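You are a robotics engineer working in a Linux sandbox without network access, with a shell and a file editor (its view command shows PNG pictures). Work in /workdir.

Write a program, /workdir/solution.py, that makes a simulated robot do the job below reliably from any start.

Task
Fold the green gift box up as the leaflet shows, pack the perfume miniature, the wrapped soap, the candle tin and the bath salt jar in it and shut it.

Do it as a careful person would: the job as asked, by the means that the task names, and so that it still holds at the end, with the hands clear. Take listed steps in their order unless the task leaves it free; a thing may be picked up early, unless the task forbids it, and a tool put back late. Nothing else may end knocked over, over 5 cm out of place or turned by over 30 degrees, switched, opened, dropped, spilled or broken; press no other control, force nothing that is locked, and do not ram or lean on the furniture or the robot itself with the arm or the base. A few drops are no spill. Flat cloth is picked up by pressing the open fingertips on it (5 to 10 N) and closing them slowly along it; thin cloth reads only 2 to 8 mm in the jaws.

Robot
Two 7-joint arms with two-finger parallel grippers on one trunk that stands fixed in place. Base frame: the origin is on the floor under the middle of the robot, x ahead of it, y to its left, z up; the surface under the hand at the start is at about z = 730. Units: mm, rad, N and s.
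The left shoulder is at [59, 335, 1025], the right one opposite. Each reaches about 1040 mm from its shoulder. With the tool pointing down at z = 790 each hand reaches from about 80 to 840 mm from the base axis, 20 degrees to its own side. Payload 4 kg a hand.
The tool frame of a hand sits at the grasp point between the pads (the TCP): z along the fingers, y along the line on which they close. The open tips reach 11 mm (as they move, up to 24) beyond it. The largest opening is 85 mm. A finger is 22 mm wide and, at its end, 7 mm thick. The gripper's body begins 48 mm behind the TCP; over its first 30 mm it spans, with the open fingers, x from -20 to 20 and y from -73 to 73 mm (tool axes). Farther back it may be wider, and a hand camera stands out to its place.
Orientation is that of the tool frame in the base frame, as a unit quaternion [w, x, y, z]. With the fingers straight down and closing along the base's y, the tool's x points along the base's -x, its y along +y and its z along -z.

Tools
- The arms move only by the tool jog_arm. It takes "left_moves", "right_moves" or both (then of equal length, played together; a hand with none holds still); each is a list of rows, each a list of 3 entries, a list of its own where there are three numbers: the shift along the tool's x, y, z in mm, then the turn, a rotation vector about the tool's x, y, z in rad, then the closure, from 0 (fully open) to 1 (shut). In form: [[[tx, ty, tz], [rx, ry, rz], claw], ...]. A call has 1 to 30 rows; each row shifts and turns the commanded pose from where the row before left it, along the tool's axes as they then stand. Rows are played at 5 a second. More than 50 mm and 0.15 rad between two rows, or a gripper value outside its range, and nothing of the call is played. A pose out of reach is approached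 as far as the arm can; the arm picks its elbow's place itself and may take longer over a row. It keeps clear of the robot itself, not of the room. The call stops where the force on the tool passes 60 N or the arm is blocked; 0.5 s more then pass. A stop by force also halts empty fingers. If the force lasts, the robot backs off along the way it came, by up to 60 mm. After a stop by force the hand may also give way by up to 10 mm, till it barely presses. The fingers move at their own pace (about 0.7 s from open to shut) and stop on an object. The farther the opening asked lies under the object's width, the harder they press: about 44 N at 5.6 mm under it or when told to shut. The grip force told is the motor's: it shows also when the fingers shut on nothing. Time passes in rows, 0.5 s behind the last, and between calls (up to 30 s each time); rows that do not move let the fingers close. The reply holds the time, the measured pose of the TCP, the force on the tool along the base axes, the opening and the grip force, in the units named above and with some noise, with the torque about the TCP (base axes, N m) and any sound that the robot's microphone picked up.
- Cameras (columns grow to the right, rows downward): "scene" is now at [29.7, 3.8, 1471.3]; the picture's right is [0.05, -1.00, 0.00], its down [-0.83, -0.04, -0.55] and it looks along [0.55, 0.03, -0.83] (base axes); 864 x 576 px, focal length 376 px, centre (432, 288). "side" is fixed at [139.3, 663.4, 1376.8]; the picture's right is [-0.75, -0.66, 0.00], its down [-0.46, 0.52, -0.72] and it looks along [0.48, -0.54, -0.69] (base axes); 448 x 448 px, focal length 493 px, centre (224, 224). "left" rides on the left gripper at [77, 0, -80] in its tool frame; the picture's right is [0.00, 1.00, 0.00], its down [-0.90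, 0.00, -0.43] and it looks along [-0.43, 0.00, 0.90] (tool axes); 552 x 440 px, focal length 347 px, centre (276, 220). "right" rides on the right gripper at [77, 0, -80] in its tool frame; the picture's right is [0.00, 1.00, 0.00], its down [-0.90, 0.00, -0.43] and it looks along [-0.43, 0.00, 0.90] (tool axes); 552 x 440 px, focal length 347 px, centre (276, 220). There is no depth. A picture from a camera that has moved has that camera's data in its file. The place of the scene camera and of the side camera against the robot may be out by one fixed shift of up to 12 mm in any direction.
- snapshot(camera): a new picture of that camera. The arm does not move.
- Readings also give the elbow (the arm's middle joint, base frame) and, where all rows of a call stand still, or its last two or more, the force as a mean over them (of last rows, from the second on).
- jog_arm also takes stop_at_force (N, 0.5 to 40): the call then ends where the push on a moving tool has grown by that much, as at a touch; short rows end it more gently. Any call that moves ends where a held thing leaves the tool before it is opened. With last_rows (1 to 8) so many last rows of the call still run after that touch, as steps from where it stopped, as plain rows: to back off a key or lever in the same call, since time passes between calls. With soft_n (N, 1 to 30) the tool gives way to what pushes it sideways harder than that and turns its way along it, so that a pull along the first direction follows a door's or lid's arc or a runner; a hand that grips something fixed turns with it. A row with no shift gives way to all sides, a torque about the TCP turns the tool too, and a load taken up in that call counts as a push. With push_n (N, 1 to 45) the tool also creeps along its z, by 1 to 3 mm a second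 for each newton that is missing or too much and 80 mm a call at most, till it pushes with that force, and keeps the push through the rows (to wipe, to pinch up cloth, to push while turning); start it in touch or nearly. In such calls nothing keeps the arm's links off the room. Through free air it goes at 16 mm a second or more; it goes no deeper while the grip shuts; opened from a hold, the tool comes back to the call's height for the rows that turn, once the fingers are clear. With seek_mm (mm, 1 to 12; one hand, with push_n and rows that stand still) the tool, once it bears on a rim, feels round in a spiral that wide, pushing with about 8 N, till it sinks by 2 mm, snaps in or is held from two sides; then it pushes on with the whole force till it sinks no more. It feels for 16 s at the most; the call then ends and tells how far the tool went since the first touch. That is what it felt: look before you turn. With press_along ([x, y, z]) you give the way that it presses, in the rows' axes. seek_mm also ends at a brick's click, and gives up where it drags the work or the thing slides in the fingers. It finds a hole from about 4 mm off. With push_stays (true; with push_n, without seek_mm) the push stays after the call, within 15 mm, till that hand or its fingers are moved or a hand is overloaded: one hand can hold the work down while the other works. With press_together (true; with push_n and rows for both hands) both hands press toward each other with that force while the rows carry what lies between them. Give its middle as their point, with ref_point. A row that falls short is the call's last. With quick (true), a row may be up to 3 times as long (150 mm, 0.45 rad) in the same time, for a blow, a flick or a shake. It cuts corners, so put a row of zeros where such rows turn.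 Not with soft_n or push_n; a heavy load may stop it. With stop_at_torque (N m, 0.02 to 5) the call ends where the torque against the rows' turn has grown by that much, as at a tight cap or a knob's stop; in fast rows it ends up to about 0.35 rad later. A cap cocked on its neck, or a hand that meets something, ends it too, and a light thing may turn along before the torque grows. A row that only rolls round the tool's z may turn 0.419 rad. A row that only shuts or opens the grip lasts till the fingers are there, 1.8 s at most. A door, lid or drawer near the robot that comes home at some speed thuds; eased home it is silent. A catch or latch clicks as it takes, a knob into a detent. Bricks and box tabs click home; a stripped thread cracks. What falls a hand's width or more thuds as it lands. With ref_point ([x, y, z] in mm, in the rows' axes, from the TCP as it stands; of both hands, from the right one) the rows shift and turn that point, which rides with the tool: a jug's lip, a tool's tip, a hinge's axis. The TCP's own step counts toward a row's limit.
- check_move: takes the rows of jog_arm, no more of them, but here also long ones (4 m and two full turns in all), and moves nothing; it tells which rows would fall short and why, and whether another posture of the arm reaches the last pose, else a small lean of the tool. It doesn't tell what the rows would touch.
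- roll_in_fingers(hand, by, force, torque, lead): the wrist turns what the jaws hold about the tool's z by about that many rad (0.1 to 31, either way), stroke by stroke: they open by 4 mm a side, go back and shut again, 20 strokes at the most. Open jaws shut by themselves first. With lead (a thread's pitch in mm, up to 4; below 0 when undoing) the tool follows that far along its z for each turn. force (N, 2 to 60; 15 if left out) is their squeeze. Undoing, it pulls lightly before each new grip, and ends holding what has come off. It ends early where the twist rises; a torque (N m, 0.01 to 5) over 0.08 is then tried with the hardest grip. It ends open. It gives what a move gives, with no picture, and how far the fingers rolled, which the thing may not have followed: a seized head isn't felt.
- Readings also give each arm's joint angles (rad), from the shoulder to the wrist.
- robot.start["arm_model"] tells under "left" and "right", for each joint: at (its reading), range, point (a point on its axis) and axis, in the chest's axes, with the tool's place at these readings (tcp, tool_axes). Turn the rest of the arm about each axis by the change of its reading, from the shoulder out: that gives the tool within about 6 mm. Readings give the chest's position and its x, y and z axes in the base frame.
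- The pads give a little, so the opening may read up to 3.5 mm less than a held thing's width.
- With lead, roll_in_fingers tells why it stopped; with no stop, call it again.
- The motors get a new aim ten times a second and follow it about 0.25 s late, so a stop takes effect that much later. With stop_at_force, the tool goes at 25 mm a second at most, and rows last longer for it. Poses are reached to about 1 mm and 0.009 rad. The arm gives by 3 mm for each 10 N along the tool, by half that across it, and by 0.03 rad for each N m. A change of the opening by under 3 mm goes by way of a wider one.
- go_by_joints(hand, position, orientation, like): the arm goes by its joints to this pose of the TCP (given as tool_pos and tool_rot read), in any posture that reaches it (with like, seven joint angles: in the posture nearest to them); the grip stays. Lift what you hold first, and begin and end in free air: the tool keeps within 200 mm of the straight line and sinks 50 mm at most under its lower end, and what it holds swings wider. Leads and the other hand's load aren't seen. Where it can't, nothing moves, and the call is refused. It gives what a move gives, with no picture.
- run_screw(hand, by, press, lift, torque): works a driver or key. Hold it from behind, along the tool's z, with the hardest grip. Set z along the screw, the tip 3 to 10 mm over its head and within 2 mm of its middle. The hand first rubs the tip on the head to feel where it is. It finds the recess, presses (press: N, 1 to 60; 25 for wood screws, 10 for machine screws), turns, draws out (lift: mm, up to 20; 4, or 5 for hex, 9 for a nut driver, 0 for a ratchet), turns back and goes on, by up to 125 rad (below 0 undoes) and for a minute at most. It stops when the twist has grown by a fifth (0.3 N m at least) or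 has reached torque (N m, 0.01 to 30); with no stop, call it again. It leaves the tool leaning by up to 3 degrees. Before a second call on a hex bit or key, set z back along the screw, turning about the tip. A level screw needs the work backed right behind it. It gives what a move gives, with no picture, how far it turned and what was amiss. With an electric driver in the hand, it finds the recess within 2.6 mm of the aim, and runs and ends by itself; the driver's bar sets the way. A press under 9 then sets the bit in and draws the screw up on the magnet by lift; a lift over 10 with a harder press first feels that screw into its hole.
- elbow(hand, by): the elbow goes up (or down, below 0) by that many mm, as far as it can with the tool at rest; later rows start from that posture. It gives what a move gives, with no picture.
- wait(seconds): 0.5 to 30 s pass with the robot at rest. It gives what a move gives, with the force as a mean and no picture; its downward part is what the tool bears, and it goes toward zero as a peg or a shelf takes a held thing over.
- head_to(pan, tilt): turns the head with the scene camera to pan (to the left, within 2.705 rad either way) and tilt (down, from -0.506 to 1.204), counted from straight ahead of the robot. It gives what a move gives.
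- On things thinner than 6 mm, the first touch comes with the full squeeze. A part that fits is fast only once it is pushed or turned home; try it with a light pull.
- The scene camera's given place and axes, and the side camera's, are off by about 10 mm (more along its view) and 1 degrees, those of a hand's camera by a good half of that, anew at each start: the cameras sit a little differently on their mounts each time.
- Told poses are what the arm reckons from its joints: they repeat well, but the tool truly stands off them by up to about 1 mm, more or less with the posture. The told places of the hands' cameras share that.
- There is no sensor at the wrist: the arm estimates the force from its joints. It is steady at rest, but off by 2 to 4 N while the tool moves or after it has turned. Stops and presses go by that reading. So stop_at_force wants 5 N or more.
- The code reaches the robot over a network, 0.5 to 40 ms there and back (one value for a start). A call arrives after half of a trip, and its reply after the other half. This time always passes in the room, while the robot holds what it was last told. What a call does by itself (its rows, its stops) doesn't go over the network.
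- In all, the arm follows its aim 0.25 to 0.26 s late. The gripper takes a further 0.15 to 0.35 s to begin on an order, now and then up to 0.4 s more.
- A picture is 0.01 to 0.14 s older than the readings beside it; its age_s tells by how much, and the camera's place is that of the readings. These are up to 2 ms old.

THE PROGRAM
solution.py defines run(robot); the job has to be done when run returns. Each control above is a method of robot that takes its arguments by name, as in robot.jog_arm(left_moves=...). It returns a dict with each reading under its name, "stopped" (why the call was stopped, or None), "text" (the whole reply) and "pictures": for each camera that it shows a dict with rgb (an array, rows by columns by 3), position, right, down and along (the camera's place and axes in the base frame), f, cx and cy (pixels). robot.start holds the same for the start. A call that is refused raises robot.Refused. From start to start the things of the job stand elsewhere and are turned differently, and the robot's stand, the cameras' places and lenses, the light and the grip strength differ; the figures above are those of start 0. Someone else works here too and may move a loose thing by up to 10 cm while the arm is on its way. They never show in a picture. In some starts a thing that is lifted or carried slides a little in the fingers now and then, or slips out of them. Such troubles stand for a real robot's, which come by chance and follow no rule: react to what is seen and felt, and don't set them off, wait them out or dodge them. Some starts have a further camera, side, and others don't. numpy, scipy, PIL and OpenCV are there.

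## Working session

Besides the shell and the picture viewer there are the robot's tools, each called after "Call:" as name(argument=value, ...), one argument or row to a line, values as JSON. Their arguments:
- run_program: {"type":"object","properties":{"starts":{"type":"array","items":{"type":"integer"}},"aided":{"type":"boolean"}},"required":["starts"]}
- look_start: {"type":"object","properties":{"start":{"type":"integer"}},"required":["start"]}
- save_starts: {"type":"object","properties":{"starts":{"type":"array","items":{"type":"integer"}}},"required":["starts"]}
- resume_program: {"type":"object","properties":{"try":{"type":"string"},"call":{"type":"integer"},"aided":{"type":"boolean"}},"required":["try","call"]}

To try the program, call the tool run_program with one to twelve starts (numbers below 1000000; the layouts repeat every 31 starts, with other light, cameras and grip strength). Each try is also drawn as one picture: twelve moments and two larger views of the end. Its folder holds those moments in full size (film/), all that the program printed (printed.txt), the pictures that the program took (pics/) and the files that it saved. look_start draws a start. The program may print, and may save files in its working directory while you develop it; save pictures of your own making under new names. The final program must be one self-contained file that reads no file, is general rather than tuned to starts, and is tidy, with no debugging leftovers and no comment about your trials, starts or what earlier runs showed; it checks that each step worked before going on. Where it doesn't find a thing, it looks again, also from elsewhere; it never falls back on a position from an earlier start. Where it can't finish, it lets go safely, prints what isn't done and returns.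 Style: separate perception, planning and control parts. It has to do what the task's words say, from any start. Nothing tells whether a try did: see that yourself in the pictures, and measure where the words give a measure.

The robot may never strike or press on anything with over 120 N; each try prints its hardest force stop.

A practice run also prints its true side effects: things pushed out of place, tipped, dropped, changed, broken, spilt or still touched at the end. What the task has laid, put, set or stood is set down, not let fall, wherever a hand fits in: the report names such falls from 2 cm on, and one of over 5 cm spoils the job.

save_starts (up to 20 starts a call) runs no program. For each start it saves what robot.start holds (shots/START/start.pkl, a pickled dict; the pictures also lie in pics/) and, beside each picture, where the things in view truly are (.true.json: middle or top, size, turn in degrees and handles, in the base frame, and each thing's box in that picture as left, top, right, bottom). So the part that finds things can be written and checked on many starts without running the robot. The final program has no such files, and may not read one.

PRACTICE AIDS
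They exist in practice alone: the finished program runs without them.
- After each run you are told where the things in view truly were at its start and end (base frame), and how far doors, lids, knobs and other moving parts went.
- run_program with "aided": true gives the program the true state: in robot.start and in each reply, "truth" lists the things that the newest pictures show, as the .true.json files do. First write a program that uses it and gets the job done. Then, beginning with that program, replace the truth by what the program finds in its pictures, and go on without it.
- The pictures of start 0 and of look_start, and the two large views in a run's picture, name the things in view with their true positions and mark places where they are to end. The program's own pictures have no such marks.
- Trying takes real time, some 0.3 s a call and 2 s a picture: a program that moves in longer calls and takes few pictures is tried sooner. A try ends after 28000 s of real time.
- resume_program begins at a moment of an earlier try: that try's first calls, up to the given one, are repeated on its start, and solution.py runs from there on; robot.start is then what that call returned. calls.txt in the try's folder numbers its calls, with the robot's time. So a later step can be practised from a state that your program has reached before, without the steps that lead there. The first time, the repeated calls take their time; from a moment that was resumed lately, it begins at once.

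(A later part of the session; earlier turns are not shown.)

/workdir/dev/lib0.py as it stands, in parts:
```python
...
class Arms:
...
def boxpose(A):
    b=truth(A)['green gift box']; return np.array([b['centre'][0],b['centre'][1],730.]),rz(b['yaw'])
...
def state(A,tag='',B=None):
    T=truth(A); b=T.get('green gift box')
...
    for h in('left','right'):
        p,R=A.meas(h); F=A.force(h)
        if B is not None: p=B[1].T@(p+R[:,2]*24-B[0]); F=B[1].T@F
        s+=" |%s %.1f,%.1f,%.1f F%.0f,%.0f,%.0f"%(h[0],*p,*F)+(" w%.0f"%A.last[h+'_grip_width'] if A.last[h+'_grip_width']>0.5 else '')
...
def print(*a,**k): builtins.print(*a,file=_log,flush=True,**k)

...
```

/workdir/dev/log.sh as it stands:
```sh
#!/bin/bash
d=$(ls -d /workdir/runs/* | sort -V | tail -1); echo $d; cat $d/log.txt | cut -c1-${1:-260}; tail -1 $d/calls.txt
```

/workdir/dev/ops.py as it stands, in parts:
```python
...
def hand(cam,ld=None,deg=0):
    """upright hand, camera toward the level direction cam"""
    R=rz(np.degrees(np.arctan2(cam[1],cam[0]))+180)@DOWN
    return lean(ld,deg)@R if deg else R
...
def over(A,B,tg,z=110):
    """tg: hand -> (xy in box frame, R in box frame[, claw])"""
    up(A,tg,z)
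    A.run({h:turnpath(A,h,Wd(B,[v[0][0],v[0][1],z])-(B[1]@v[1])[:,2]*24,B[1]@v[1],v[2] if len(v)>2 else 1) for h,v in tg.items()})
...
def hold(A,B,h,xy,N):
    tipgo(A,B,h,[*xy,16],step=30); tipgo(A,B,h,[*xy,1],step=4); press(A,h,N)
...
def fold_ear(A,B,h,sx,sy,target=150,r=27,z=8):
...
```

Call:
run_program(
  starts=[22],
  aided=true,
)

```text
start 22: the program crashed; ended at 136 s after 71 calls; force stops 0; side effects: coffret is still touched; picture: runs/015_start22/film.png
truly, at the start (base frame, mm): green gift box middle [383.0, 244.0, 731.0], turned -58.0 degrees; perfume miniature middle [448.0, -196.0, 749.0], turned 75.0 degrees; green gift box inside top [384.0, 245.0, 733.0], turned -58.0 degrees; wrapped soap middle [470.0, -114.0, 749.0], turned 79.0 degrees; candle tin middle [544.0, -222.0, 750.0], turned 75.0 degrees; bath salt jar middle [566.0, -141.0, 751.0], turned 75.0 degrees; goods board middle [505.0, -168.0, 734.0], turned 75.0 degrees; green gift box lid middle [541.0, 342.0, 731.0], turned to 0.0 degrees (shut 90.0, open 0.0); green gift box right lid wing middle [599.0, 254.0, 731.0], turned to 0.0 degrees (shut 90.0, open 0.0); green gift box back wall middle [464.0, 295.0, 731.0], turned to -0.0 degrees (shut 90.0, open 0.0); green gift box right back ear middle [525.0, 196.0, 731.0], turned to 0.0 degrees (shut 90.0, open 0.0); green gift box lid flap middle [614.0, 388.0, 731.0], turned to 0.0 degrees (shut 90.0, open 0.0); green gift box left lid wing middle [487.0, 434.0, 731.0], turned to 0.0 degrees (shut 90.0, open 0.0); green gift box left back ear middle [403.0, 392.0, 731.0], turned to 0.0 degrees (shut 90.0, open 0.0); green gift box right side middle [444.0, 146.0, 731.0], turned to 0.0 degrees (shut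 90.0, open 0.0); gift box leaflet middle [848.0, 229.0, 863.0], turned -90.0 degrees
truly, at the end (base frame, mm): green gift box middle [398.0, 165.0, 731.0], turned -74.0 degrees; perfume miniature middle [448.0, -196.0, 749.0], turned 75.0 degrees; green gift box inside top [400.0, 166.0, 733.0], turned -74.0 degrees; wrapped soap middle [470.0, -114.0, 749.0], turned 79.0 degrees; candle tin middle [544.0, -222.0, 750.0], turned 75.0 degrees; bath salt jar middle [566.0, -141.0, 751.0], turned 75.0 degrees; green gift box left front ear middle [278.0, 247.0, 748.0], turned to -28.8 degrees (shut 90.0, open 0.0); green gift box right side middle [425.0, 68.0, 750.0], turned to 77.6 degrees (shut 90.0, open 0.0); green gift box left side middle [372.0, 262.0, 750.0], turned to 78.6 degrees (shut 90.0, open 0.0); green gift box right back ear middle [496.0, 109.0, 754.0], turned to 74.2 degrees (shut 90.0, open 0.0); green gift box right front ear middle [343.0, 68.0, 755.0], turned to 75.3 degrees (shut 90.0, open 0.0); green gift box back wall middle [491.0, 191.0, 731.0], turned to 0.1 degrees (shut 90.0, open 0.0); green gift box front wall middle [306.0, 140.0, 732.0], turned to 0.1 degrees (shut 90.0, open 0.0); green gift box wall top middle [285.0, 134.0, 732.0], turned to 0.7 degrees (shut 90.0, open 0.0); green gift box inner wall middle [263.0, 128.0, 732.0], turned to 0.1 degrees (shut 90.0, open 0.0); green gift box left back ear middle [458.0, 296.0, 748.0], turned to -28.8 degrees (shut 90.0, open 0.0)
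truly, parts that move: green gift box lid turns from 90 (shut) to 0 (open) degrees: 0 at the start, -0.1 to 0 on the way, -0 at the end; green gift box right lid wing turns from 90 (shut) to 0 (open) degrees: 0 at the start, 0 to 0.2 on the way, 0.2 at the end; green gift box back wall turns from 90 (shut) to 0 (open) degrees: -0 at the start, -0 to 0.3 on the way, 0.1 at the end; green gift box right back ear turns from 90 (shut) to 0 (open) degrees: 0 at the start, -53.3 to 147.6 on the way, 74.2 at the end; green gift box lid flap turns from 90 (shut) to 0 (open) degrees: 0 at the start, 0 to 0.3 on the way, 0.3 at the end; green gift box left lid wing turns from 90 (shut) to 0 (open) degrees: 0 at the start, 0 to 0.3 on the way, 0.3 at the end; green gift box left back ear turns from 90 (shut) to 0 (open) degrees: 0 at the start, -46.8 to 0.1 on the way, -28.8 at the end; green gift box right side turns from 90 (shut) to 0 (open) degrees: 0 at the start, 0 to 154.4 on the way, 77.6 at the end
Traceback (most recent call last):
  File "solution.py", line 189, in run
    fold_ear(A,B,w,sx,sy)
    ~~~~~~~~^^^^^^^^^^^^^
  File "solution.py", line 159, in fold_ear
    A.run({h:tips(A,B,h,[P(d) for d in np.linspace(-50,target,18)])}); state(A,'ear',B)
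    ~~~~~^^^^^^^^^^^^^^^^^^^^^^^^^^^^^^^^^^^^^^^^^^^^^^^^^^^^^^^^^^^^
  File "solution.py", line 37, in run
    if bad: raise Short()
            ^^^^^^^^^^^^^
<run_path>.Short
```

```bash
/workdir/dev/log.sh 190
```

```text
/workdir/runs/015_start22
posture left [-0.14, 0.5, -0.0, 1.5, 0.0, 1.1, -1.43] [-0.11, 0.616, 0.052, 1.557, -0.038, 0.972, -1.393] None 16.7
posture right [1.07, 0.5, -0.0, 1.5, 0.0, 1.1, -2.64] [1.183, 0.71, 0.216, 1.386, -0.166, 1.063, -2.506] None 33.0
press    t38 box 383,244,732 -58 t0  |l -40.1,230.0,2.8 F-1,-2,11 |r 49.9,-99.7,3.2 F1,1,6 
moved    t41 box 401,168,732 -75 t0 WT=1 |l 647.3,172.9,756.9 F-1,4,10 |r 316.3,83.5,757.0 F1,4,6 
['green gift box', 'perfume miniature', 'inside', 'wrapped soap', 'candle tin', 'bath salt jar', 'goods board', 'left lid wing', 'left back ear', 'left side', 'lid', 'back wall', 'lid flap',
in       t61 box 401,167,731 -75 t0 WT=1 |l -144.8,0.5,0.0 F-22,1,8 |r 4.5,-0.0,7.9 F1,-2,36 
arc      t65 box 402,166,731 -75 t0 Ls=72 WT=1 |l -118.5,0.6,31.5 F-6,-1,2 |r 6.0,0.3,7.9 F2,-1,36 
off      t66 box 402,166,731 -75 t0 Ls=34 WT=1 |l -149.4,0.4,30.6 F-2,-1,0 |r 5.9,0.3,8.0 F2,-2,37 
ov 145   t71 box 402,166,731 -75 t0 Ls=144 Lfe=-18 Lbe=-18 WT=1 |l -86.7,-0.3,17.5 F-13,-2,18 |r 4.7,-0.3,7.9 F2,-2,36 
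ov 154   t72 box 402,166,731 -75 t0 Ls=152 Lfe=-47 Lbe=-47 WT=1 |l -84.2,-0.3,14.2 F-15,-1,21 |r 4.8,-0.3,7.9 F2,-2,36 
rest     t74 box 402,166,731 -75 t0 Ls=79 Lfe=-29 Lbe=-29 WT=1 |l -128.3,0.5,28.7 F-1,0,1 |r 4.8,-0.2,8.0 F2,-2,35 
in       t87 box 400,163,731 -74 t0 Ls=79 Lfe=-29 Lbe=-29 WT=1 |l -6.6,3.6,7.6 F-2,-1,42 |r 145.7,-1.1,1.3 F11,-1,2 
arc      t91 box 400,163,731 -74 t0 Ls=79 Rs=63 Lfe=-29 Lbe=-29 WT=1 |l -6.9,3.5,7.6 F-1,-0,43 |r 123.9,-0.7,35.7 F7,0,6 
off      t92 box 400,163,731 -74 t0 Ls=79 Rs=28 Lfe=-29 Lbe=-29 WT=1 |l -6.9,3.6,7.6 F-2,-1,43 |r 150.8,-1.4,33.3 F-0,1,-2 
ov 140   t97 box 400,163,731 -74 t0 Ls=79 Rs=140 Lfe=-29 Rfe=-10 Lbe=-29 Rbe=-10 WT=1 |l -7.0,3.6,7.5 F-3,-1,42 |r 87.6,-0.8,19.5 F8,-3,11 
ov 146   t98 box 400,163,731 -74 t0 Ls=79 Rs=146 Lfe=-29 Rfe=-27 Lbe=-29 Rbe=-27 WT=1 |l -7.0,3.6,7.5 F-3,-1,41 |r 86.0,-0.8,17.3 F12,-4,15 
ov 155   t99 box 400,163,731 -74 t0 Ls=79 Rs=154 Lfe=-29 Rfe=-53 Lbe=-29 Rbe=-53 WT=1 |l -7.1,3.6,7.2 F-3,-1,42 |r 83.8,-0.7,14.1 F14,-5,18 
rest     t101 box 400,163,731 -74 t0 Ls=79 Rs=81 Lfe=-29 Rfe=-33 Lbe=-29 Rbe=-33 WT=1 |l -7.1,3.6,7.3 F-3,0,42 |r 129.0,-1.3,30.4 F-2,2,-2 
ear      t114 box 399,164,731 -74 t0 Ls=79 Rs=79 Lfe=-29 Rfe=150 Lbe=-29 Rbe=-33 WT=1 |l -38.2,0.7,7.0 F-1,-0,19 |r 71.9,-56.9,9.4 F-2,2,-1 
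rest     t116 box 399,164,731 -74 t0 Ls=79 Rs=79 Lfe=-29 Rfe=75 Lbe=-29 Rbe=-33 WT=1 |l -38.2,0.7,7.0 F-0,-0,19 |r 86.1,-103.3,8.8 F-1,2,-2 
ear      t123 box 399,164,731 -74 t0 Ls=79 Rs=79 Lfe=-29 Rfe=75 Lbe=-29 Rbe=148 WT=1 |l -38.4,0.7,6.9 F0,-0,20 |r 71.8,56.0,10.1 F-2,1,-3 
rest     t124 box 399,164,731 -74 t0 Ls=79 Rs=78 Lfe=-29 Lbe=-29 Rbe=74 WT=1 |l -38.4,0.6,6.9 F-0,-0,20 |r 86.3,102.6,9.9 F-1,2,-1 
SHORT left 62.3825527028218 0.004962314662983505 ['clock: 136.0', 'left hand out of reach, approached as far as the arm can: row 1 (row 1: joint 4 at its end (1 is at the shoulder); short by
71 136.0 s jog_arm
```

```bash
cd /workdir; tail -9 runs/015_start22/calls.txt | tr '\n' ';'; cat > dev/e6.py <<'E'
def run(robot):
    A=Arms(robot); A.claw={'left':1,'right':1}
    B=boxpose(A)
    over(A,B,{'right':((-140,-65),hand([1,0])),'left':((-10,170),hand([-1,0],[-1,0.5],15))})
    hold(A,B,'left',(-10,170),20)
    fold_ear(A,boxpose(A),'right',-1,-1)
    over(A,B,{'left':((-140,65),hand([-1,0])),'right':((40,0),hand([1,0],[1,0],20))})
    hold(A,B,'right',(40,0),20)
    fold_ear(A,boxpose(A),'left',-1,1)
    over(A,B,{'left':((-20,50),hand([-0.5,1],[-0.5,1],25)),'right':((20,-175),hand([0,1]))})
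    hold(A,B,'left',(-20,50),30); state(A,'end',B)
    print(A.last['left_joint angles'],A.last['right_joint angles'])
    robot.snapshot(camera='scene'); robot.snapshot(camera='side')
E
cat dev/lib0.py dev/ops.py dev/e6.py > solution.py
```

```text
63 127.4 s jog_arm;64 128.7 s jog_arm;65 130.1 s jog_arm;66 131.0 s jog_arm;67 131.7 s jog_arm;68 132.4 s jog_arm;69 133.4 s jog_arm;70 134.3 s jog_arm;71 136.0 s jog_arm;
```

```bash
cd /workdir && ls && ls dev runs && cat dev/lib0.py && cat dev/ops.py
```

```text
dev
pics
runs
shots
solution.py
start0
v
dev:
e1.py
e2.py
e3.py
e4.py
e5.py
e6.py
kin.py
lib0.py
log.sh
mont.py
ops.py
rect.py

runs:
003_start6
004_start9
005_start22
006_start22
007_start22
008_start25
009_start25
010_start25
011_start25
012_start25
013_start25
014_start25
015_start22
import numpy as np, time, json
from scipy.spatial.transform import Rotation as Rot
np.set_printoptions(suppress=True,precision=1,linewidth=200)
def quat2R(q): return Rot.from_quat([q[1],q[2],q[3],q[0]]).as_matrix()
def rx(d): return Rot.from_euler('x',d,degrees=True).as_matrix()
def ry(d): return Rot.from_euler('y',d,degrees=True).as_matrix()
def rz(d): return Rot.from_euler('z',d,degrees=True).as_matrix()
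DOWN=np.diag([-1.,1,-1])
class Arms:
    def __init__(s,robot):
        s.r=robot; s.last=robot.start; s.cmd={}; s.claw={}
        for h in('left','right'):
            s.sync(h); s.claw[h]=float(np.clip(1-robot.start[h+'_grip_width']/85.,0,1))
    def meas(s,h): return np.array(s.last[h+'_tool_pos'],float),quat2R(s.last[h+'_tool_rot'])
    def sync(s,h): s.cmd[h]=s.meas(h)
    def force(s,h): return np.array(s.last[h+'_force'])
    def run(s,paths,**kw):
        """paths: hand -> list of (p,R,claw) one a row"""
        n=max(len(v) for v in paths.values())
        for i in range(0,n,30):
            a={}
            for h,P in paths.items():
                P=P+[P[-1]]*(n-len(P)); p,R=s.cmd[h]; rows=[]
                for q,Q,c in P[i:i+30]:
                    rows.append([(R.T@(q-p)).tolist(),Rot.from_matrix(R.T@Q).as_rotvec().tolist(),float(c)]); p,R=q,Q
                a[h+'_moves']=rows; s.cmd[h]=(p,R); s.claw[h]=c
            s.last=s.r.jog_arm(**a,**kw)
            if s.last['stopped']:
                print('STOPPED',s.last['stopped'][:90])
                for h in paths: s.sync(h)
                return False
            bad=False
            for h in paths:
                p,R=s.meas(h); e=np.linalg.norm(p-s.cmd[h][0]); ea=Rot.from_matrix(R.T@s.cmd[h][1]).magnitude()
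                if e>40 or 'out of reach' in s.last['text']:
                    bad=True; print('SHORT',h,e,ea,[l for l in s.last['text'].split('\n') if ': [' not in l and 'grip_' not in l]); s.sync(h)
            if bad: raise Short()
        return True
    def line(s,h,p=None,R=None,c=None,step=45,ast=0.14,n=None,frm=None):
        p0,R0,c0=frm if frm is not None else (*s.cmd[h],s.claw[h])
        p=p0 if p is None else np.array(p,float); R=R0 if R is None else R; c=c0 if c is None else c
        rv=Rot.from_matrix(R0.T@R).as_rotvec()
        n=n or max(1,int(np.ceil(max(np.linalg.norm(p-p0)/step,np.linalg.norm(rv)/ast))))
        return [(p0+(p-p0)*k/n,R0@Rot.from_rotvec(rv*k/n).as_matrix(),c) for k in range(1,n+1)]
    def go(s,h,p=None,R=None,c=None,step=45,ast=0.14,n=None,**kw):
        return s.run({h:s.line(h,p,R,c,step,ast,n)},**kw)
def truth(A): return {t['name'].replace('green gift box ',''):t for t in A.last['truth']}
def boxpose(A):
    b=truth(A)['green gift box']; return np.array([b['centre'][0],b['centre'][1],730.]),rz(b['yaw'])
ORD=['left side','right side','left front ear','right front ear','left back ear','right back ear','front wall','wall top','inner wall','back wall','lid','left lid wing','right lid wing','lid flap']
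SH=['Ls','Rs','Lfe','Rfe','Lbe','Rbe','FW','WT','IW','BW','Lid','Lw','Rw','Fl']
def state(A,tag='',B=None):
    T=truth(A); b=T.get('green gift box')
    s='%-8s t%.0f '%(tag,A.last['clock'])+("box %d,%d,%d %d t%d "%(*b['centre'],b['yaw'],b['tilt']) if b else '')+' '.join(f"{k}={T[n]['now']:.0f}" for k,n in zip(SH,ORD) if n in T and abs(T[n]['now'])>0.5)
    for h in('left','right'):
        p,R=A.meas(h); F=A.force(h)
        if B is not None: p=B[1].T@(p+R[:,2]*24-B[0]); F=B[1].T@F
        s+=" |%s %.1f,%.1f,%.1f F%.0f,%.0f,%.0f"%(h[0],*p,*F)+(" w%.0f"%A.last[h+'_grip_width'] if A.last[h+'_grip_width']>0.5 else '')
    print(s, [l for l in A.last['text'].split('\n') if ': [' not in l and 'grip_' not in l and 'clock' not in l and 'stopped' not in l] or '')
def tool(zdir,ydir):
    z=np.array(zdir,float); z/=np.linalg.norm(z); y=np.array(ydir,float); y-=z*(y@z); y/=np.linalg.norm(y); return np.c_[np.cross(y,z),y,z]
import builtins
_log=open('log.txt','w')
def print(*a,**k): builtins.print(*a,file=_log,flush=True,**k)

def yawed(A,h,p,psi,c=None,psi0=None):
    """path to a vertical pose, turning the way that the wrist allows"""
    p0,R0=A.cmd[h]; a0=np.degrees(np.arctan2(-R0[1,0],-R0[0,0])); a0=(a0-360 if a0>40 else a0) if h=='right' else (a0+360 if a0<-40 else a0)
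    n=max(1,int(abs(psi-a0)/60)+1); out=[]; f=(p0,R0,A.claw[h])
    for k in range(1,n+1):
        seg=A.line(h,p0+(np.array(p)-p0)*k/n,rz(a0+(psi-a0)*k/n)@DOWN,c,frm=f); out+=seg; f=seg[-1]
    return out
def R2q(R):
    q=Rot.from_matrix(R).as_quat(); return [q[3],q[0],q[1],q[2]]
def posture(A,h,p,R):
    """go by joints to a pose, elbow up, wrist roll within its range"""
    sg=1 if h=='left' else -1
    j1=-sg*np.arctan2(p[1]-sg*330,p[0]-60); psi=np.arctan2(-R[1,0],-R[0,0])
    j7=(np.pi-sg*psi-j1+np.pi)%(2*np.pi)-np.pi
    like=[j1+0.0,0.5,-0.0,1.5,0.0,1.1,float(np.clip(j7,-2.9,2.9))]
    A.last=A.r.go_by_joints(hand=h,position=list(map(float,p)),orientation=R2q(R),like=like); A.sync(h)
    print('posture',h,np.round(like,2).tolist(),A.last[h+'_joint angles'],A.last['stopped'],A.last['clock'])
class Short(Exception): pass

def tipgo(A,B,h,t,R=None,**kw):
    R=A.cmd[h][1] if R is None else R
    return A.go(h,B[0]+B[1]@np.array(t,float)-R[:,2]*24,R,**kw)
def press(A,h,N,it=3):
    for _ in range(it):
        F=A.force(h); e=F-[0,0,N]
        if np.linalg.norm(e)<2.5: break
        A.go(h,A.cmd[h][0]+0.5*e,step=4)
def tips(A,B,h,pts,R=None,c=None):
    R=A.cmd[h][1] if R is None else R
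    return [(B[0]+B[1]@np.array(t,float)-R[:,2]*24,R,A.claw[h] if c is None else c) for t in pts]
Z=np.array([0,0,1.]); GIVE=0.6
def lean(d,deg):
    """rotation that leans an upright hand's top toward the level direction d"""
    d=np.array([d[0],d[1],0.]); return Rot.from_rotvec(np.cross(Z,d/np.linalg.norm(d))*np.radians(deg)).as_matrix()
def hand(cam,ld=None,deg=0):
    """upright hand, camera toward the level direction cam"""
    R=rz(np.degrees(np.arctan2(cam[1],cam[0]))+180)@DOWN
    return lean(ld,deg)@R if deg else R
def psi_of(h,R):
    a=Rot.from_matrix(R@DOWN.T).as_quat(); a=np.degrees(2*np.arctan2(a[2],a[3]))
    return (a+15)%360-15 if h=='left' else (a-15)%360-345
def turnpath(A,h,p,R,c=None):
    p0,R0=A.cmd[h]; a0,a1=psi_of(h,R0),psi_of(h,R)
    t0=Rot.from_matrix(R0@(rz(a0)@DOWN).T).as_rotvec(); t1=Rot.from_matrix(R@(rz(a1)@DOWN).T).as_rotvec()
    n=int(max(np.linalg.norm(p-p0)/45,(abs(np.radians(a1-a0))+np.linalg.norm(t1-t0))/0.135))+1
    return [(p0+(p-p0)*s,Rot.from_rotvec(t0+(t1-t0)*s).as_matrix()@rz(a0+(a1-a0)*s)@DOWN,A.claw[h] if c is None else c) for s in np.arange(1,n+1)/n]
def Wd(B,t): return B[0]+B[1]@np.array(t,float)
def up(A,hs,z=110):
    P={}
    for h in hs:
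        p,R=A.cmd[h]; t=(p+R[:,2]*24)[2]-730
        if t<z-1: P[h]=A.line(h,p+Z*(z-t),step=25)
    if P: A.run(P)
def over(A,B,tg,z=110):
    """tg: hand -> (xy in box frame, R in box frame[, claw])"""
    up(A,tg,z)
    A.run({h:turnpath(A,h,Wd(B,[v[0][0],v[0][1],z])-(B[1]@v[1])[:,2]*24,B[1]@v[1],v[2] if len(v)>2 else 1) for h,v in tg.items()})
def tip(A,B,h):
    p,R=A.meas(h); return B[1].T@(p+R[:,2]*24-B[0])
def hold(A,B,h,xy,N):
    tipgo(A,B,h,[*xy,16],step=30); tipgo(A,B,h,[*xy,1],step=4); press(A,h,N)
def ev(out,d):
    a=np.radians(d); return out*np.cos(a)+Z*np.sin(a), -out*np.sin(a)+Z*np.cos(a)
def raise_flap(A,B,h,H,out,L,N=16,T=7,top=65):
    H=np.array([*H,0.]); out=np.array([*out,0.]); o=out*10.6
    tipgo(A,B,h,H+o+out*(L+8)+Z*8,step=30); tipgo(A,B,h,H+o+out*(L+8)-Z*0.5,step=3)
    tipgo(A,B,h,H+o+out*(L-GIVE*N)-Z*0.5,step=4); state(A,'in',B)
    pts=[]
    for d in np.linspace(0,top,17)[1:]:
        e,t=ev(out,d); pts.append(H+o+e*(L-GIVE*N*np.interp(d,[0,25,65],[1,.88,.56]))+t*GIVE*T*np.interp(d,[0,14,25,40],[0,.57,.86,1]))
    A.run({h:tips(A,B,h,pts)}); state(A,'arc',B)
    tipgo(A,B,h,H+o+out*(L+5)+Z*(L*0.8),step=10); state(A,'off',B)
def overfold(A,B,h,H,out,L,target,T=7,r=None):
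    H=np.array([*H,1.5]); out=np.array([*out,0.]); o=out*10.6; r=r or L*0.72
    def P(d,T=T):
        e,t=ev(out,d); return H+o+e*r-t*1.5+t*GIVE*T
    tipgo(A,B,h,H+o+out*(L+5)+Z*5,step=12)
    # edge against the finger's face, then the finger's corner against the wall
    pts=[H+o+out*(L*np.cos(np.radians(d))-GIVE*T)+Z*(5+(r-5)*(d-25)/65) for d in np.linspace(25,90,9)]
    pts+=[P(d) for d in np.arange(98,target-3,8)]+[P(target-3)]
    A.run({h:tips(A,B,h,pts)})
    for _ in range(5):
        c=tip(A,boxpose(A),h)-H-o; u,z=c@out,c[2]; a=np.degrees(np.arctan2(z,u)+np.arcsin(1.5/np.hypot(u,z))); state(A,'ov %.0f'%a,B)
        if a>target-1.5: break
        A.go(h,A.cmd[h][0]+B[1]@ev(out,a)[1]*min(6,np.radians(target-a)*r*1.5+0.5),step=3)
    A.run({h:tips(A,B,h,[P(d,0) for d in np.arange(target-10,70,-15)]+[H+o+out*22+Z*r])}); state(A,'rest',B)
def fold_ear(A,B,h,sx,sy,target=150,r=27,z=8):
    H=np.array([96.5*sx,73.3*sy,z]); R=B[1].T@A.cmd[h][1]
    def P(d,F=2):
        a=np.radians(d); e=np.array([-sx*np.sin(a),sy*np.cos(a),0]); n=np.array([sx*np.cos(a),sy*np.sin(a),0])
        C=np.array([R[:,0]*a*i+R[:,1]*b*j for a,b in((11,6.5),(7.5,12.5)) for i in(1,-1) for j in(1,-1)])
        return H+e*r+n*(1.5+(C@n).max()-GIVE*F)
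    tipgo(A,B,h,H+[sx*45,-sy*8,0],step=25)
    A.run({h:tips(A,B,h,[P(d) for d in np.linspace(-50,target,18)])}); state(A,'ear',B)
    A.run({h:tips(A,B,h,[P(d,0) for d in np.linspace(target-15,50,6)])}); state(A,'rest',B)
```

```bash
cd /workdir && cat dev/e5.py && echo ------- && cat dev/e6.py && echo ---- && cat runs/015_start22/calls.txt | cut -c1-160 | tail -n 30 && cat dev/log.sh && cat runs/015_start22/log.txt | cut -c1-220 | tail -n 40
```

```text
def run(robot):
    A=Arms(robot)
    A.run({'left':A.line('left',[600,520,1100],c=1),'right':A.line('right',[450,-330,1050],c=1)})
    robot.snapshot(camera='scene'); A.last=robot.wait(seconds=0.5)
    B=boxpose(A); yaw=truth(A)['green gift box']['yaw']
    g={'left':np.array([-40,230,0.]),'right':np.array([50,-100,0.])}
    posture(A,'left',Wd(B,g['left']+Z*150),hand([0,1])); posture(A,'right',Wd(B,g['right']+Z*150),hand([0,-1]))
    for h in g: tipgo(A,B,h,g[h]+Z*10,step=30); tipgo(A,B,h,g[h]-Z*2,step=4)
    state(A,'press',B)
    P={h:[] for h in g}; R0={h:A.cmd[h][1] for h in g}
    for s in np.arange(1,16)/15:
        Bs=(B[0]+s*(np.array([415,130,730])-B[0]),rz(yaw+s*(-90-yaw)))
        for h in g: P[h]+=tips(A,Bs,h,[g[h]-Z*2],R=rz(s*(-90-yaw))@R0[h])
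    A.run(P); state(A,'moved'); up(A,g)
    A.run({'left':turnpath(A,'left',np.array([480,480,1000]),hand([0,1])),'right':turnpath(A,'right',np.array([480,-250,1000]),hand([0,-1]))})
    robot.snapshot(camera='scene'); A.last=robot.wait(seconds=0.5); print(list(truth(A)))
    for sx,w,o in((-1,'left','right'),(1,'right','left')):
        B=boxpose(A)
        over(A,B,{w:((sx*150,0),hand([sx,0])),o:((-sx*5,0),hand([-sx,0],[-sx,0],28))})
        hold(A,B,o,(-sx*5,0),38); B=boxpose(A)
        raise_flap(A,B,w,(sx*96.5,0),(sx,0),38.5)
        overfold(A,boxpose(A),w,(sx*96.5,0),(sx,0),38.5,155)
    for sx,w,o in((1,'right','left'),(-1,'left','right')):
        B=boxpose(A)
        over(A,B,{w:((sx*140,-65),hand([sx,0])),o:((-sx*40,0),hand([-sx,0],[-sx,0],25))})
        hold(A,B,o,(-sx*40,0),20)
        for sy in(-1,1):
            B=boxpose(A); over(A,B,{w:((sx*140,sy*65),hand([sx,0]))},z=55)
            fold_ear(A,B,w,sx,sy)
    up(A,['left','right']); state(A,'end'); robot.snapshot(camera='side')
-------
def run(robot):
    A=Arms(robot); A.claw={'left':1,'right':1}
    B=boxpose(A)
    over(A,B,{'right':((-140,-65),hand([1,0])),'left':((-10,170),hand([-1,0],[-1,0.5],15))})
    hold(A,B,'left',(-10,170),20)
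    fold_ear(A,boxpose(A),'right',-1,-1)
    over(A,B,{'left':((-140,65),hand([-1,0])),'right':((40,0),hand([1,0],[1,0],20))})
    hold(A,B,'right',(40,0),20)
    fold_ear(A,boxpose(A),'left',-1,1)
    over(A,B,{'left':((-20,50),hand([-0.5,1],[-0.5,1],25)),'right':((20,-175),hand([0,1]))})
    hold(A,B,'left',(-20,50),30); state(A,'end',B)
    print(A.last['left_joint angles'],A.last['right_joint angles'])
    robot.snapshot(camera='scene'); robot.snapshot(camera='side')
----
42 93.4 s jog_arm
43 97.3 s jog_arm
44 98.4 s jog_arm
45 99.3 s jog_arm
46 101.1 s jog_arm
47 102.7 s jog_arm
48 103.6 s jog_arm
49 105.0 s jog_arm
50 106.3 s jog_arm
51 107.0 s jog_arm
52 107.8 s jog_arm
53 108.7 s jog_arm
54 109.6 s jog_arm
55 113.8 s jog_arm
56 115.5 s jog_arm
57 116.4 s jog_arm
58 117.7 s jog_arm
59 118.7 s jog_arm
60 122.8 s jog_arm
61 124.5 s jog_arm
62 126.1 s jog_arm
63 127.4 s jog_arm
64 128.7 s jog_arm
65 130.1 s jog_arm
66 131.0 s jog_arm
67 131.7 s jog_arm
68 132.4 s jog_arm
69 133.4 s jog_arm
70 134.3 s jog_arm
71 136.0 s jog_arm
#!/bin/bash
d=$(ls -d /workdir/runs/* | sort -V | tail -1); echo $d; cat $d/log.txt | cut -c1-${1:-260}; tail -1 $d/calls.txt
posture left [-0.14, 0.5, -0.0, 1.5, 0.0, 1.1, -1.43] [-0.11, 0.616, 0.052, 1.557, -0.038, 0.972, -1.393] None 16.7
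posture right [1.07, 0.5, -0.0, 1.5, 0.0, 1.1, -2.64] [1.183, 0.71, 0.216, 1.386, -0.166, 1.063, -2.506] None 33.0
press    t38 box 383,244,732 -58 t0  |l -40.1,230.0,2.8 F-1,-2,11 |r 49.9,-99.7,3.2 F1,1,6 
moved    t41 box 401,168,732 -75 t0 WT=1 |l 647.3,172.9,756.9 F-1,4,10 |r 316.3,83.5,757.0 F1,4,6 
['green gift box', 'perfume miniature', 'inside', 'wrapped soap', 'candle tin', 'bath salt jar', 'goods board', 'left lid wing', 'left back ear', 'left side', 'lid', 'back wall', 'lid flap', 'left front ear', 'right side
in       t61 box 401,167,731 -75 t0 WT=1 |l -144.8,0.5,0.0 F-22,1,8 |r 4.5,-0.0,7.9 F1,-2,36 
arc      t65 box 402,166,731 -75 t0 Ls=72 WT=1 |l -118.5,0.6,31.5 F-6,-1,2 |r 6.0,0.3,7.9 F2,-1,36 
off      t66 box 402,166,731 -75 t0 Ls=34 WT=1 |l -149.4,0.4,30.6 F-2,-1,0 |r 5.9,0.3,8.0 F2,-2,37 
ov 145   t71 box 402,166,731 -75 t0 Ls=144 Lfe=-18 Lbe=-18 WT=1 |l -86.7,-0.3,17.5 F-13,-2,18 |r 4.7,-0.3,7.9 F2,-2,36 
ov 154   t72 box 402,166,731 -75 t0 Ls=152 Lfe=-47 Lbe=-47 WT=1 |l -84.2,-0.3,14.2 F-15,-1,21 |r 4.8,-0.3,7.9 F2,-2,36 
rest     t74 box 402,166,731 -75 t0 Ls=79 Lfe=-29 Lbe=-29 WT=1 |l -128.3,0.5,28.7 F-1,0,1 |r 4.8,-0.2,8.0 F2,-2,35 
in       t87 box 400,163,731 -74 t0 Ls=79 Lfe=-29 Lbe=-29 WT=1 |l -6.6,3.6,7.6 F-2,-1,42 |r 145.7,-1.1,1.3 F11,-1,2 
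arc      t91 box 400,163,731 -74 t0 Ls=79 Rs=63 Lfe=-29 Lbe=-29 WT=1 |l -6.9,3.5,7.6 F-1,-0,43 |r 123.9,-0.7,35.7 F7,0,6 
off      t92 box 400,163,731 -74 t0 Ls=79 Rs=28 Lfe=-29 Lbe=-29 WT=1 |l -6.9,3.6,7.6 F-2,-1,43 |r 150.8,-1.4,33.3 F-0,1,-2 
ov 140   t97 box 400,163,731 -74 t0 Ls=79 Rs=140 Lfe=-29 Rfe=-10 Lbe=-29 Rbe=-10 WT=1 |l -7.0,3.6,7.5 F-3,-1,42 |r 87.6,-0.8,19.5 F8,-3,11 
ov 146   t98 box 400,163,731 -74 t0 Ls=79 Rs=146 Lfe=-29 Rfe=-27 Lbe=-29 Rbe=-27 WT=1 |l -7.0,3.6,7.5 F-3,-1,41 |r 86.0,-0.8,17.3 F12,-4,15 
ov 155   t99 box 400,163,731 -74 t0 Ls=79 Rs=154 Lfe=-29 Rfe=-53 Lbe=-29 Rbe=-53 WT=1 |l -7.1,3.6,7.2 F-3,-1,42 |r 83.8,-0.7,14.1 F14,-5,18 
rest     t101 box 400,163,731 -74 t0 Ls=79 Rs=81 Lfe=-29 Rfe=-33 Lbe=-29 Rbe=-33 WT=1 |l -7.1,3.6,7.3 F-3,0,42 |r 129.0,-1.3,30.4 F-2,2,-2 
ear      t114 box 399,164,731 -74 t0 Ls=79 Rs=79 Lfe=-29 Rfe=150 Lbe=-29 Rbe=-33 WT=1 |l -38.2,0.7,7.0 F-1,-0,19 |r 71.9,-56.9,9.4 F-2,2,-1 
rest     t116 box 399,164,731 -74 t0 Ls=79 Rs=79 Lfe=-29 Rfe=75 Lbe=-29 Rbe=-33 WT=1 |l -38.2,0.7,7.0 F-0,-0,19 |r 86.1,-103.3,8.8 F-1,2,-2 
ear      t123 box 399,164,731 -74 t0 Ls=79 Rs=79 Lfe=-29 Rfe=75 Lbe=-29 Rbe=148 WT=1 |l -38.4,0.7,6.9 F0,-0,20 |r 71.8,56.0,10.1 F-2,1,-3 
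rest     t124 box 399,164,731 -74 t0 Ls=79 Rs=78 Lfe=-29 Lbe=-29 Rbe=74 WT=1 |l -38.4,0.6,6.9 F-0,-0,20 |r 86.3,102.6,9.9 F-1,2,-1 
SHORT left 62.3825527028218 0.004962314662983505 ['clock: 136.0', 'left hand out of reach, approached as far as the arm can: row 1 (row 1: joint 4 at its end (1 is at the shoulder); short by 9.0 mm and 0.0 rad)']
```

```bash
cd /workdir && ls runs/015_start22 runs/015_start22/film runs/015_start22/pics shots/22 shots/22/pics 2>/dev/null | head -80; cat dev/kin.py; cat dev/rect.py; cat dev/mont.py
```

```text
runs/015_start22:
calls.txt
film
film.png
log.txt
pics
printed.txt
solution.py

runs/015_start22/film:
00_0s.png
01_17s.png
02_33s.png
03_46s.png
04_58s.png
05_71s.png
06_77s.png
07_91s.png
08_103s.png
09_115s.png
10_123s.png
11_136s.png

runs/015_start22/pics:
000_left.json
000_left.png
000_right.json
000_right.png
000_scene.json
000_scene.png
000_side.json
000_side.png
002_scene.json
002_scene.png
016_scene.json
016_scene.png

shots/22:
pics
start.pkl

shots/22/pics:
000_left.json
000_left.png
000_left.true.json
000_right.json
000_right.png
000_right.true.json
000_scene.json
000_scene.png
000_scene.true.json
000_side.json
000_side.png
000_side.true.json
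import numpy as np
from scipy.spatial.transform import Rotation as Rot
class Kin:
    def __init__(s,start,h):
        m=start['arm_model'][h]; s.at=np.array(m['at']); s.rng=np.array(m['range'])
        C=np.array(start['chest axes']).T; c=np.array(start['chest position'])
        s.pt=np.array(m['point'])@C.T+c; s.ax=np.array(m['axis'])@C.T; s.ax/=np.linalg.norm(s.ax,axis=1)[:,None]
        s.tcp=C@np.array(m['tcp'])+c; s.R=C@np.array(m['tool_axes']).T
    def fk(s,q):
        R=np.eye(3); t=np.zeros(3); P=[];A=[]
        for i in range(7):
            P.append(R@s.pt[i]+t); A.append(R@s.ax[i])
            Q=Rot.from_rotvec(s.ax[i]*(q[i]-s.at[i])).as_matrix()
            t=R@(s.pt[i]-Q@s.pt[i])+t; R=R@Q
        return R@s.tcp+t,R@s.R,np.array(P),np.array(A)
    def ik(s,p,R,q,ref=None,it=100):
        q=np.array(q,float)
        for _ in range(it):
            x,Q,P,A=s.fk(q); e=np.r_[(p-x)/300,Rot.from_matrix(R@Q.T).as_rotvec()]
            J=np.r_[np.cross(A,x-P).T/300,A.T]; Ji=J.T@np.linalg.inv(J@J.T+1e-4*np.eye(6))
            d=Ji@e
            if ref is not None: d+=(np.eye(7)-Ji@J)@(0.2*(ref-q)*np.array([1,1,1,0,0.3,0,0]))
            q+=d*min(1,0.3/np.abs(d).max())
            if np.abs(d).max()<1e-4: break
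        return q,np.linalg.norm(e)
import json,numpy as np,cv2
def load(f):
    c=json.load(open(f.replace('.png','.json'))); c['rgb']=cv2.imread(f)[:,:,::-1].copy(); return c
def proj(c,P):
    d=P-np.array(c['position']); z=d@np.array(c['along'])
    return np.stack([c['cx']+c['f']*(d@np.array(c['right']))/z,c['cy']+c['f']*(d@np.array(c['down']))/z],-1)
def rect(c,cx,cy,yaw,z,xr,yr,s):
    xs=np.arange(xr[0],xr[1],1/s); ys=np.arange(yr[1],yr[0],-1/s); X,Y=np.meshgrid(xs,ys); a=np.radians(yaw)
    P=np.stack([cx+X*np.cos(a)-Y*np.sin(a),cy+X*np.sin(a)+Y*np.cos(a),np.full_like(X,z)],-1)
    uv=proj(c,P).astype(np.float32)-0.5
    return cv2.remap(c['rgb'],uv[...,0],uv[...,1],cv2.INTER_CUBIC)
def grid(im,xr,yr,s,d=20):
    for x in range(int(np.ceil(xr[0]/d))*d,xr[1],d):
        u=int((x-xr[0])*s); cv2.line(im,(u,0),(u,8),(255,255,0),1); cv2.putText(im,str(x),(u-10,20),0,0.35,(255,255,0))
    for y in range(int(np.ceil(yr[0]/d))*d,yr[1],d):
        v=int((yr[1]-y)*s); cv2.line(im,(0,v),(8,v),(255,255,0),1); cv2.putText(im,str(y),(10,v+4),0,0.35,(255,255,0))
    return im
import sys,glob
from PIL import Image, ImageDraw
def mont(fs,out='v/m.png',cols=3,w=552,rot=0):
    ims=[Image.open(f).convert('RGB') for f in fs]
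    ims=[i.rotate(rot) if rot else i for i in ims]
    ims=[i.resize((w,int(i.height*w/i.width)),Image.LANCZOS) for i in ims]
    h=max(i.height for i in ims); rows=(len(ims)+cols-1)//cols
    W=Image.new('RGB',(w*cols,h*rows))
    for k,(i,f) in enumerate(zip(ims,fs)):
        ImageDraw.Draw(i).text((3,3),f.split('/')[-1],fill=(255,255,0)); W.paste(i,((k%cols)*w,(k//cols)*h))
    W.save(out)
if __name__=='__main__':
    mont(sys.argv[3:],cols=int(sys.argv[1]),w=int(sys.argv[2]))
```

Call:
resume_program(
  try="runs/015_start22",
  call=61,
  aided=true,
)

```text
start 22: the program ran to its end; ended at 166 s after 27 calls; force stops 0; side effects: coffret is still touched; picture: runs/016_start22/film.png
truly, at the start (base frame, mm): green gift box middle [383.0, 244.0, 731.0], turned -58.0 degrees; perfume miniature middle [448.0, -196.0, 749.0], turned 75.0 degrees; green gift box inside top [384.0, 245.0, 733.0], turned -58.0 degrees; wrapped soap middle [470.0, -114.0, 749.0], turned 79.0 degrees; candle tin middle [544.0, -222.0, 750.0], turned 75.0 degrees; bath salt jar middle [566.0, -141.0, 751.0], turned 75.0 degrees; goods board middle [505.0, -168.0, 734.0], turned 75.0 degrees; green gift box lid middle [541.0, 342.0, 731.0], turned to 0.0 degrees (shut 90.0, open 0.0); green gift box right lid wing middle [599.0, 254.0, 731.0], turned to 0.0 degrees (shut 90.0, open 0.0); green gift box back wall middle [464.0, 295.0, 731.0], turned to -0.0 degrees (shut 90.0, open 0.0); green gift box right back ear middle [525.0, 196.0, 731.0], turned to 0.0 degrees (shut 90.0, open 0.0); green gift box lid flap middle [614.0, 388.0, 731.0], turned to 0.0 degrees (shut 90.0, open 0.0); green gift box left lid wing middle [487.0, 434.0, 731.0], turned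 to 0.0 degrees (shut 90.0, open 0.0); green gift box left back ear middle [403.0, 392.0, 731.0], turned to 0.0 degrees (shut 90.0, open 0.0); green gift box right side middle [444.0, 146.0, 731.0], turned to 0.0 degrees (shut 90.0, open 0.0); gift box leaflet middle [848.0, 229.0, 863.0], turned -90.0 degrees
truly, at the end (base frame, mm): green gift box middle [398.0, 161.0, 731.0], turned -76.0 degrees; perfume miniature middle [448.0, -196.0, 749.0], turned 75.0 degrees; green gift box inside top [400.0, 161.0, 733.0], turned -76.0 degrees; wrapped soap middle [470.0, -114.0, 749.0], turned 79.0 degrees; candle tin middle [544.0, -222.0, 750.0], turned 75.0 degrees; bath salt jar middle [566.0, -141.0, 751.0], turned 75.0 degrees; green gift box left back ear middle [451.0, 258.0, 756.0], turned to 85.4 degrees (shut 90.0, open 0.0); green gift box back wall middle [491.0, 183.0, 731.0], turned to 0.3 degrees (shut 90.0, open 0.0); green gift box left side middle [374.0, 260.0, 750.0], turned to 71.3 degrees (shut 90.0, open 0.0); green gift box right back ear middle [494.0, 102.0, 754.0], turned to 74.1 degrees (shut 90.0, open 0.0); green gift box lid middle [579.0, 205.0, 732.0], turned to -0.0 degrees (shut 90.0, open 0.0); green gift box inner wall middle [262.0, 127.0, 732.0], turned to 0.1 degrees (shut 90.0, open 0.0); green gift box right side middle [422.0, 63.0, 750.0], turned to 77.6 degrees (shut 90.0, open 0.0); green gift box wall top middle [283.0, 133.0, 732.0], turned to 0.6 degrees (shut 90.0, open 0.0); green gift box left front ear middle [301.0, 221.0, 757.0], turned to 72.9 degrees (shut 90.0, open 0.0); green gift box left lid wing middle [556.0, 308.0, 732.0], turned to 0.3 degrees (shut 90.0, open 0.0)
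truly, parts that move: green gift box lid turns from 90 (shut) to 0 (open) degrees: 0 at the start, -0.1 to 0.1 on the way, -0 at the end; green gift box right lid wing turns from 90 (shut) to 0 (open) degrees: 0 at the start, 0 to 0.2 on the way, 0.2 at the end; green gift box back wall turns from 90 (shut) to 0 (open) degrees: -0 at the start, -0.1 to 0.3 on the way, 0.3 at the end; green gift box right back ear turns from 90 (shut) to 0 (open) degrees: 0 at the start, -53.3 to 147.6 on the way, 74.1 at the end; green gift box lid flap turns from 90 (shut) to 0 (open) degrees: 0 at the start, 0 to 0.3 on the way, 0.3 at the end; green gift box left lid wing turns from 90 (shut) to 0 (open) degrees: 0 at the start, 0 to 0.3 on the way, 0.3 at the end; green gift box left back ear turns from 90 (shut) to 0 (open) degrees: 0 at the start, -46.8 to 168.7 on the way, 85.4 at the end; green gift box right side turns from 90 (shut) to 0 (open) degrees: 0 at the start, 0 to 154.4 on the way, 77.6 at the end
```

```bash
cd /workdir && dev/log.sh && ls runs/016_start22/pics
```

```text
/workdir/runs/016_start22
ear      t139 box 398,165,732 -74 t0 Ls=78 Lfe=145 Lbe=-29 WT=1 |l -10.5,169.8,5.0 F0,-1,18 |r -70.1,-56.4,8.2 F-1,1,-1 
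rest     t141 box 398,165,732 -74 t0 Ls=78 Lfe=73 Lbe=-29 WT=1 |l -10.6,169.8,5.1 F1,-1,18 |r -85.5,-102.8,7.6 F-2,2,-2 
ear      t155 box 398,160,731 -76 t0 Ls=71 Rs=78 Lfe=73 Rfe=75 Lbe=169 Rbe=74 WT=1 |l -72.1,55.1,2.8 F2,2,2 |r 45.2,1.2,6.5 F5,-3,22 
rest     t156 box 399,161,731 -76 t0 Ls=71 Rs=78 Rfe=75 Lbe=86 Rbe=74 WT=1 |l -86.8,101.2,2.9 F2,-2,6 |r 44.9,1.6,6.5 F4,-2,22 
end      t166 box 398,161,731 -76 t0 Ls=71 Rs=78 Lfe=73 Lbe=85 Rbe=74 WT=1 |l -21.8,49.1,6.5 F-2,-0,30 |r 20.5,-175.1,110.3 F-2,2,-1 
[-0.3, 0.96, -0.613, 1.709, 0.206, 0.874, -1.058] [1.154, 0.564, -0.031, 1.726, 0.024, 0.85, -0.92]
88 165.6 s snapshot
109_scene.json
109_scene.png
110_side.json
110_side.png
```

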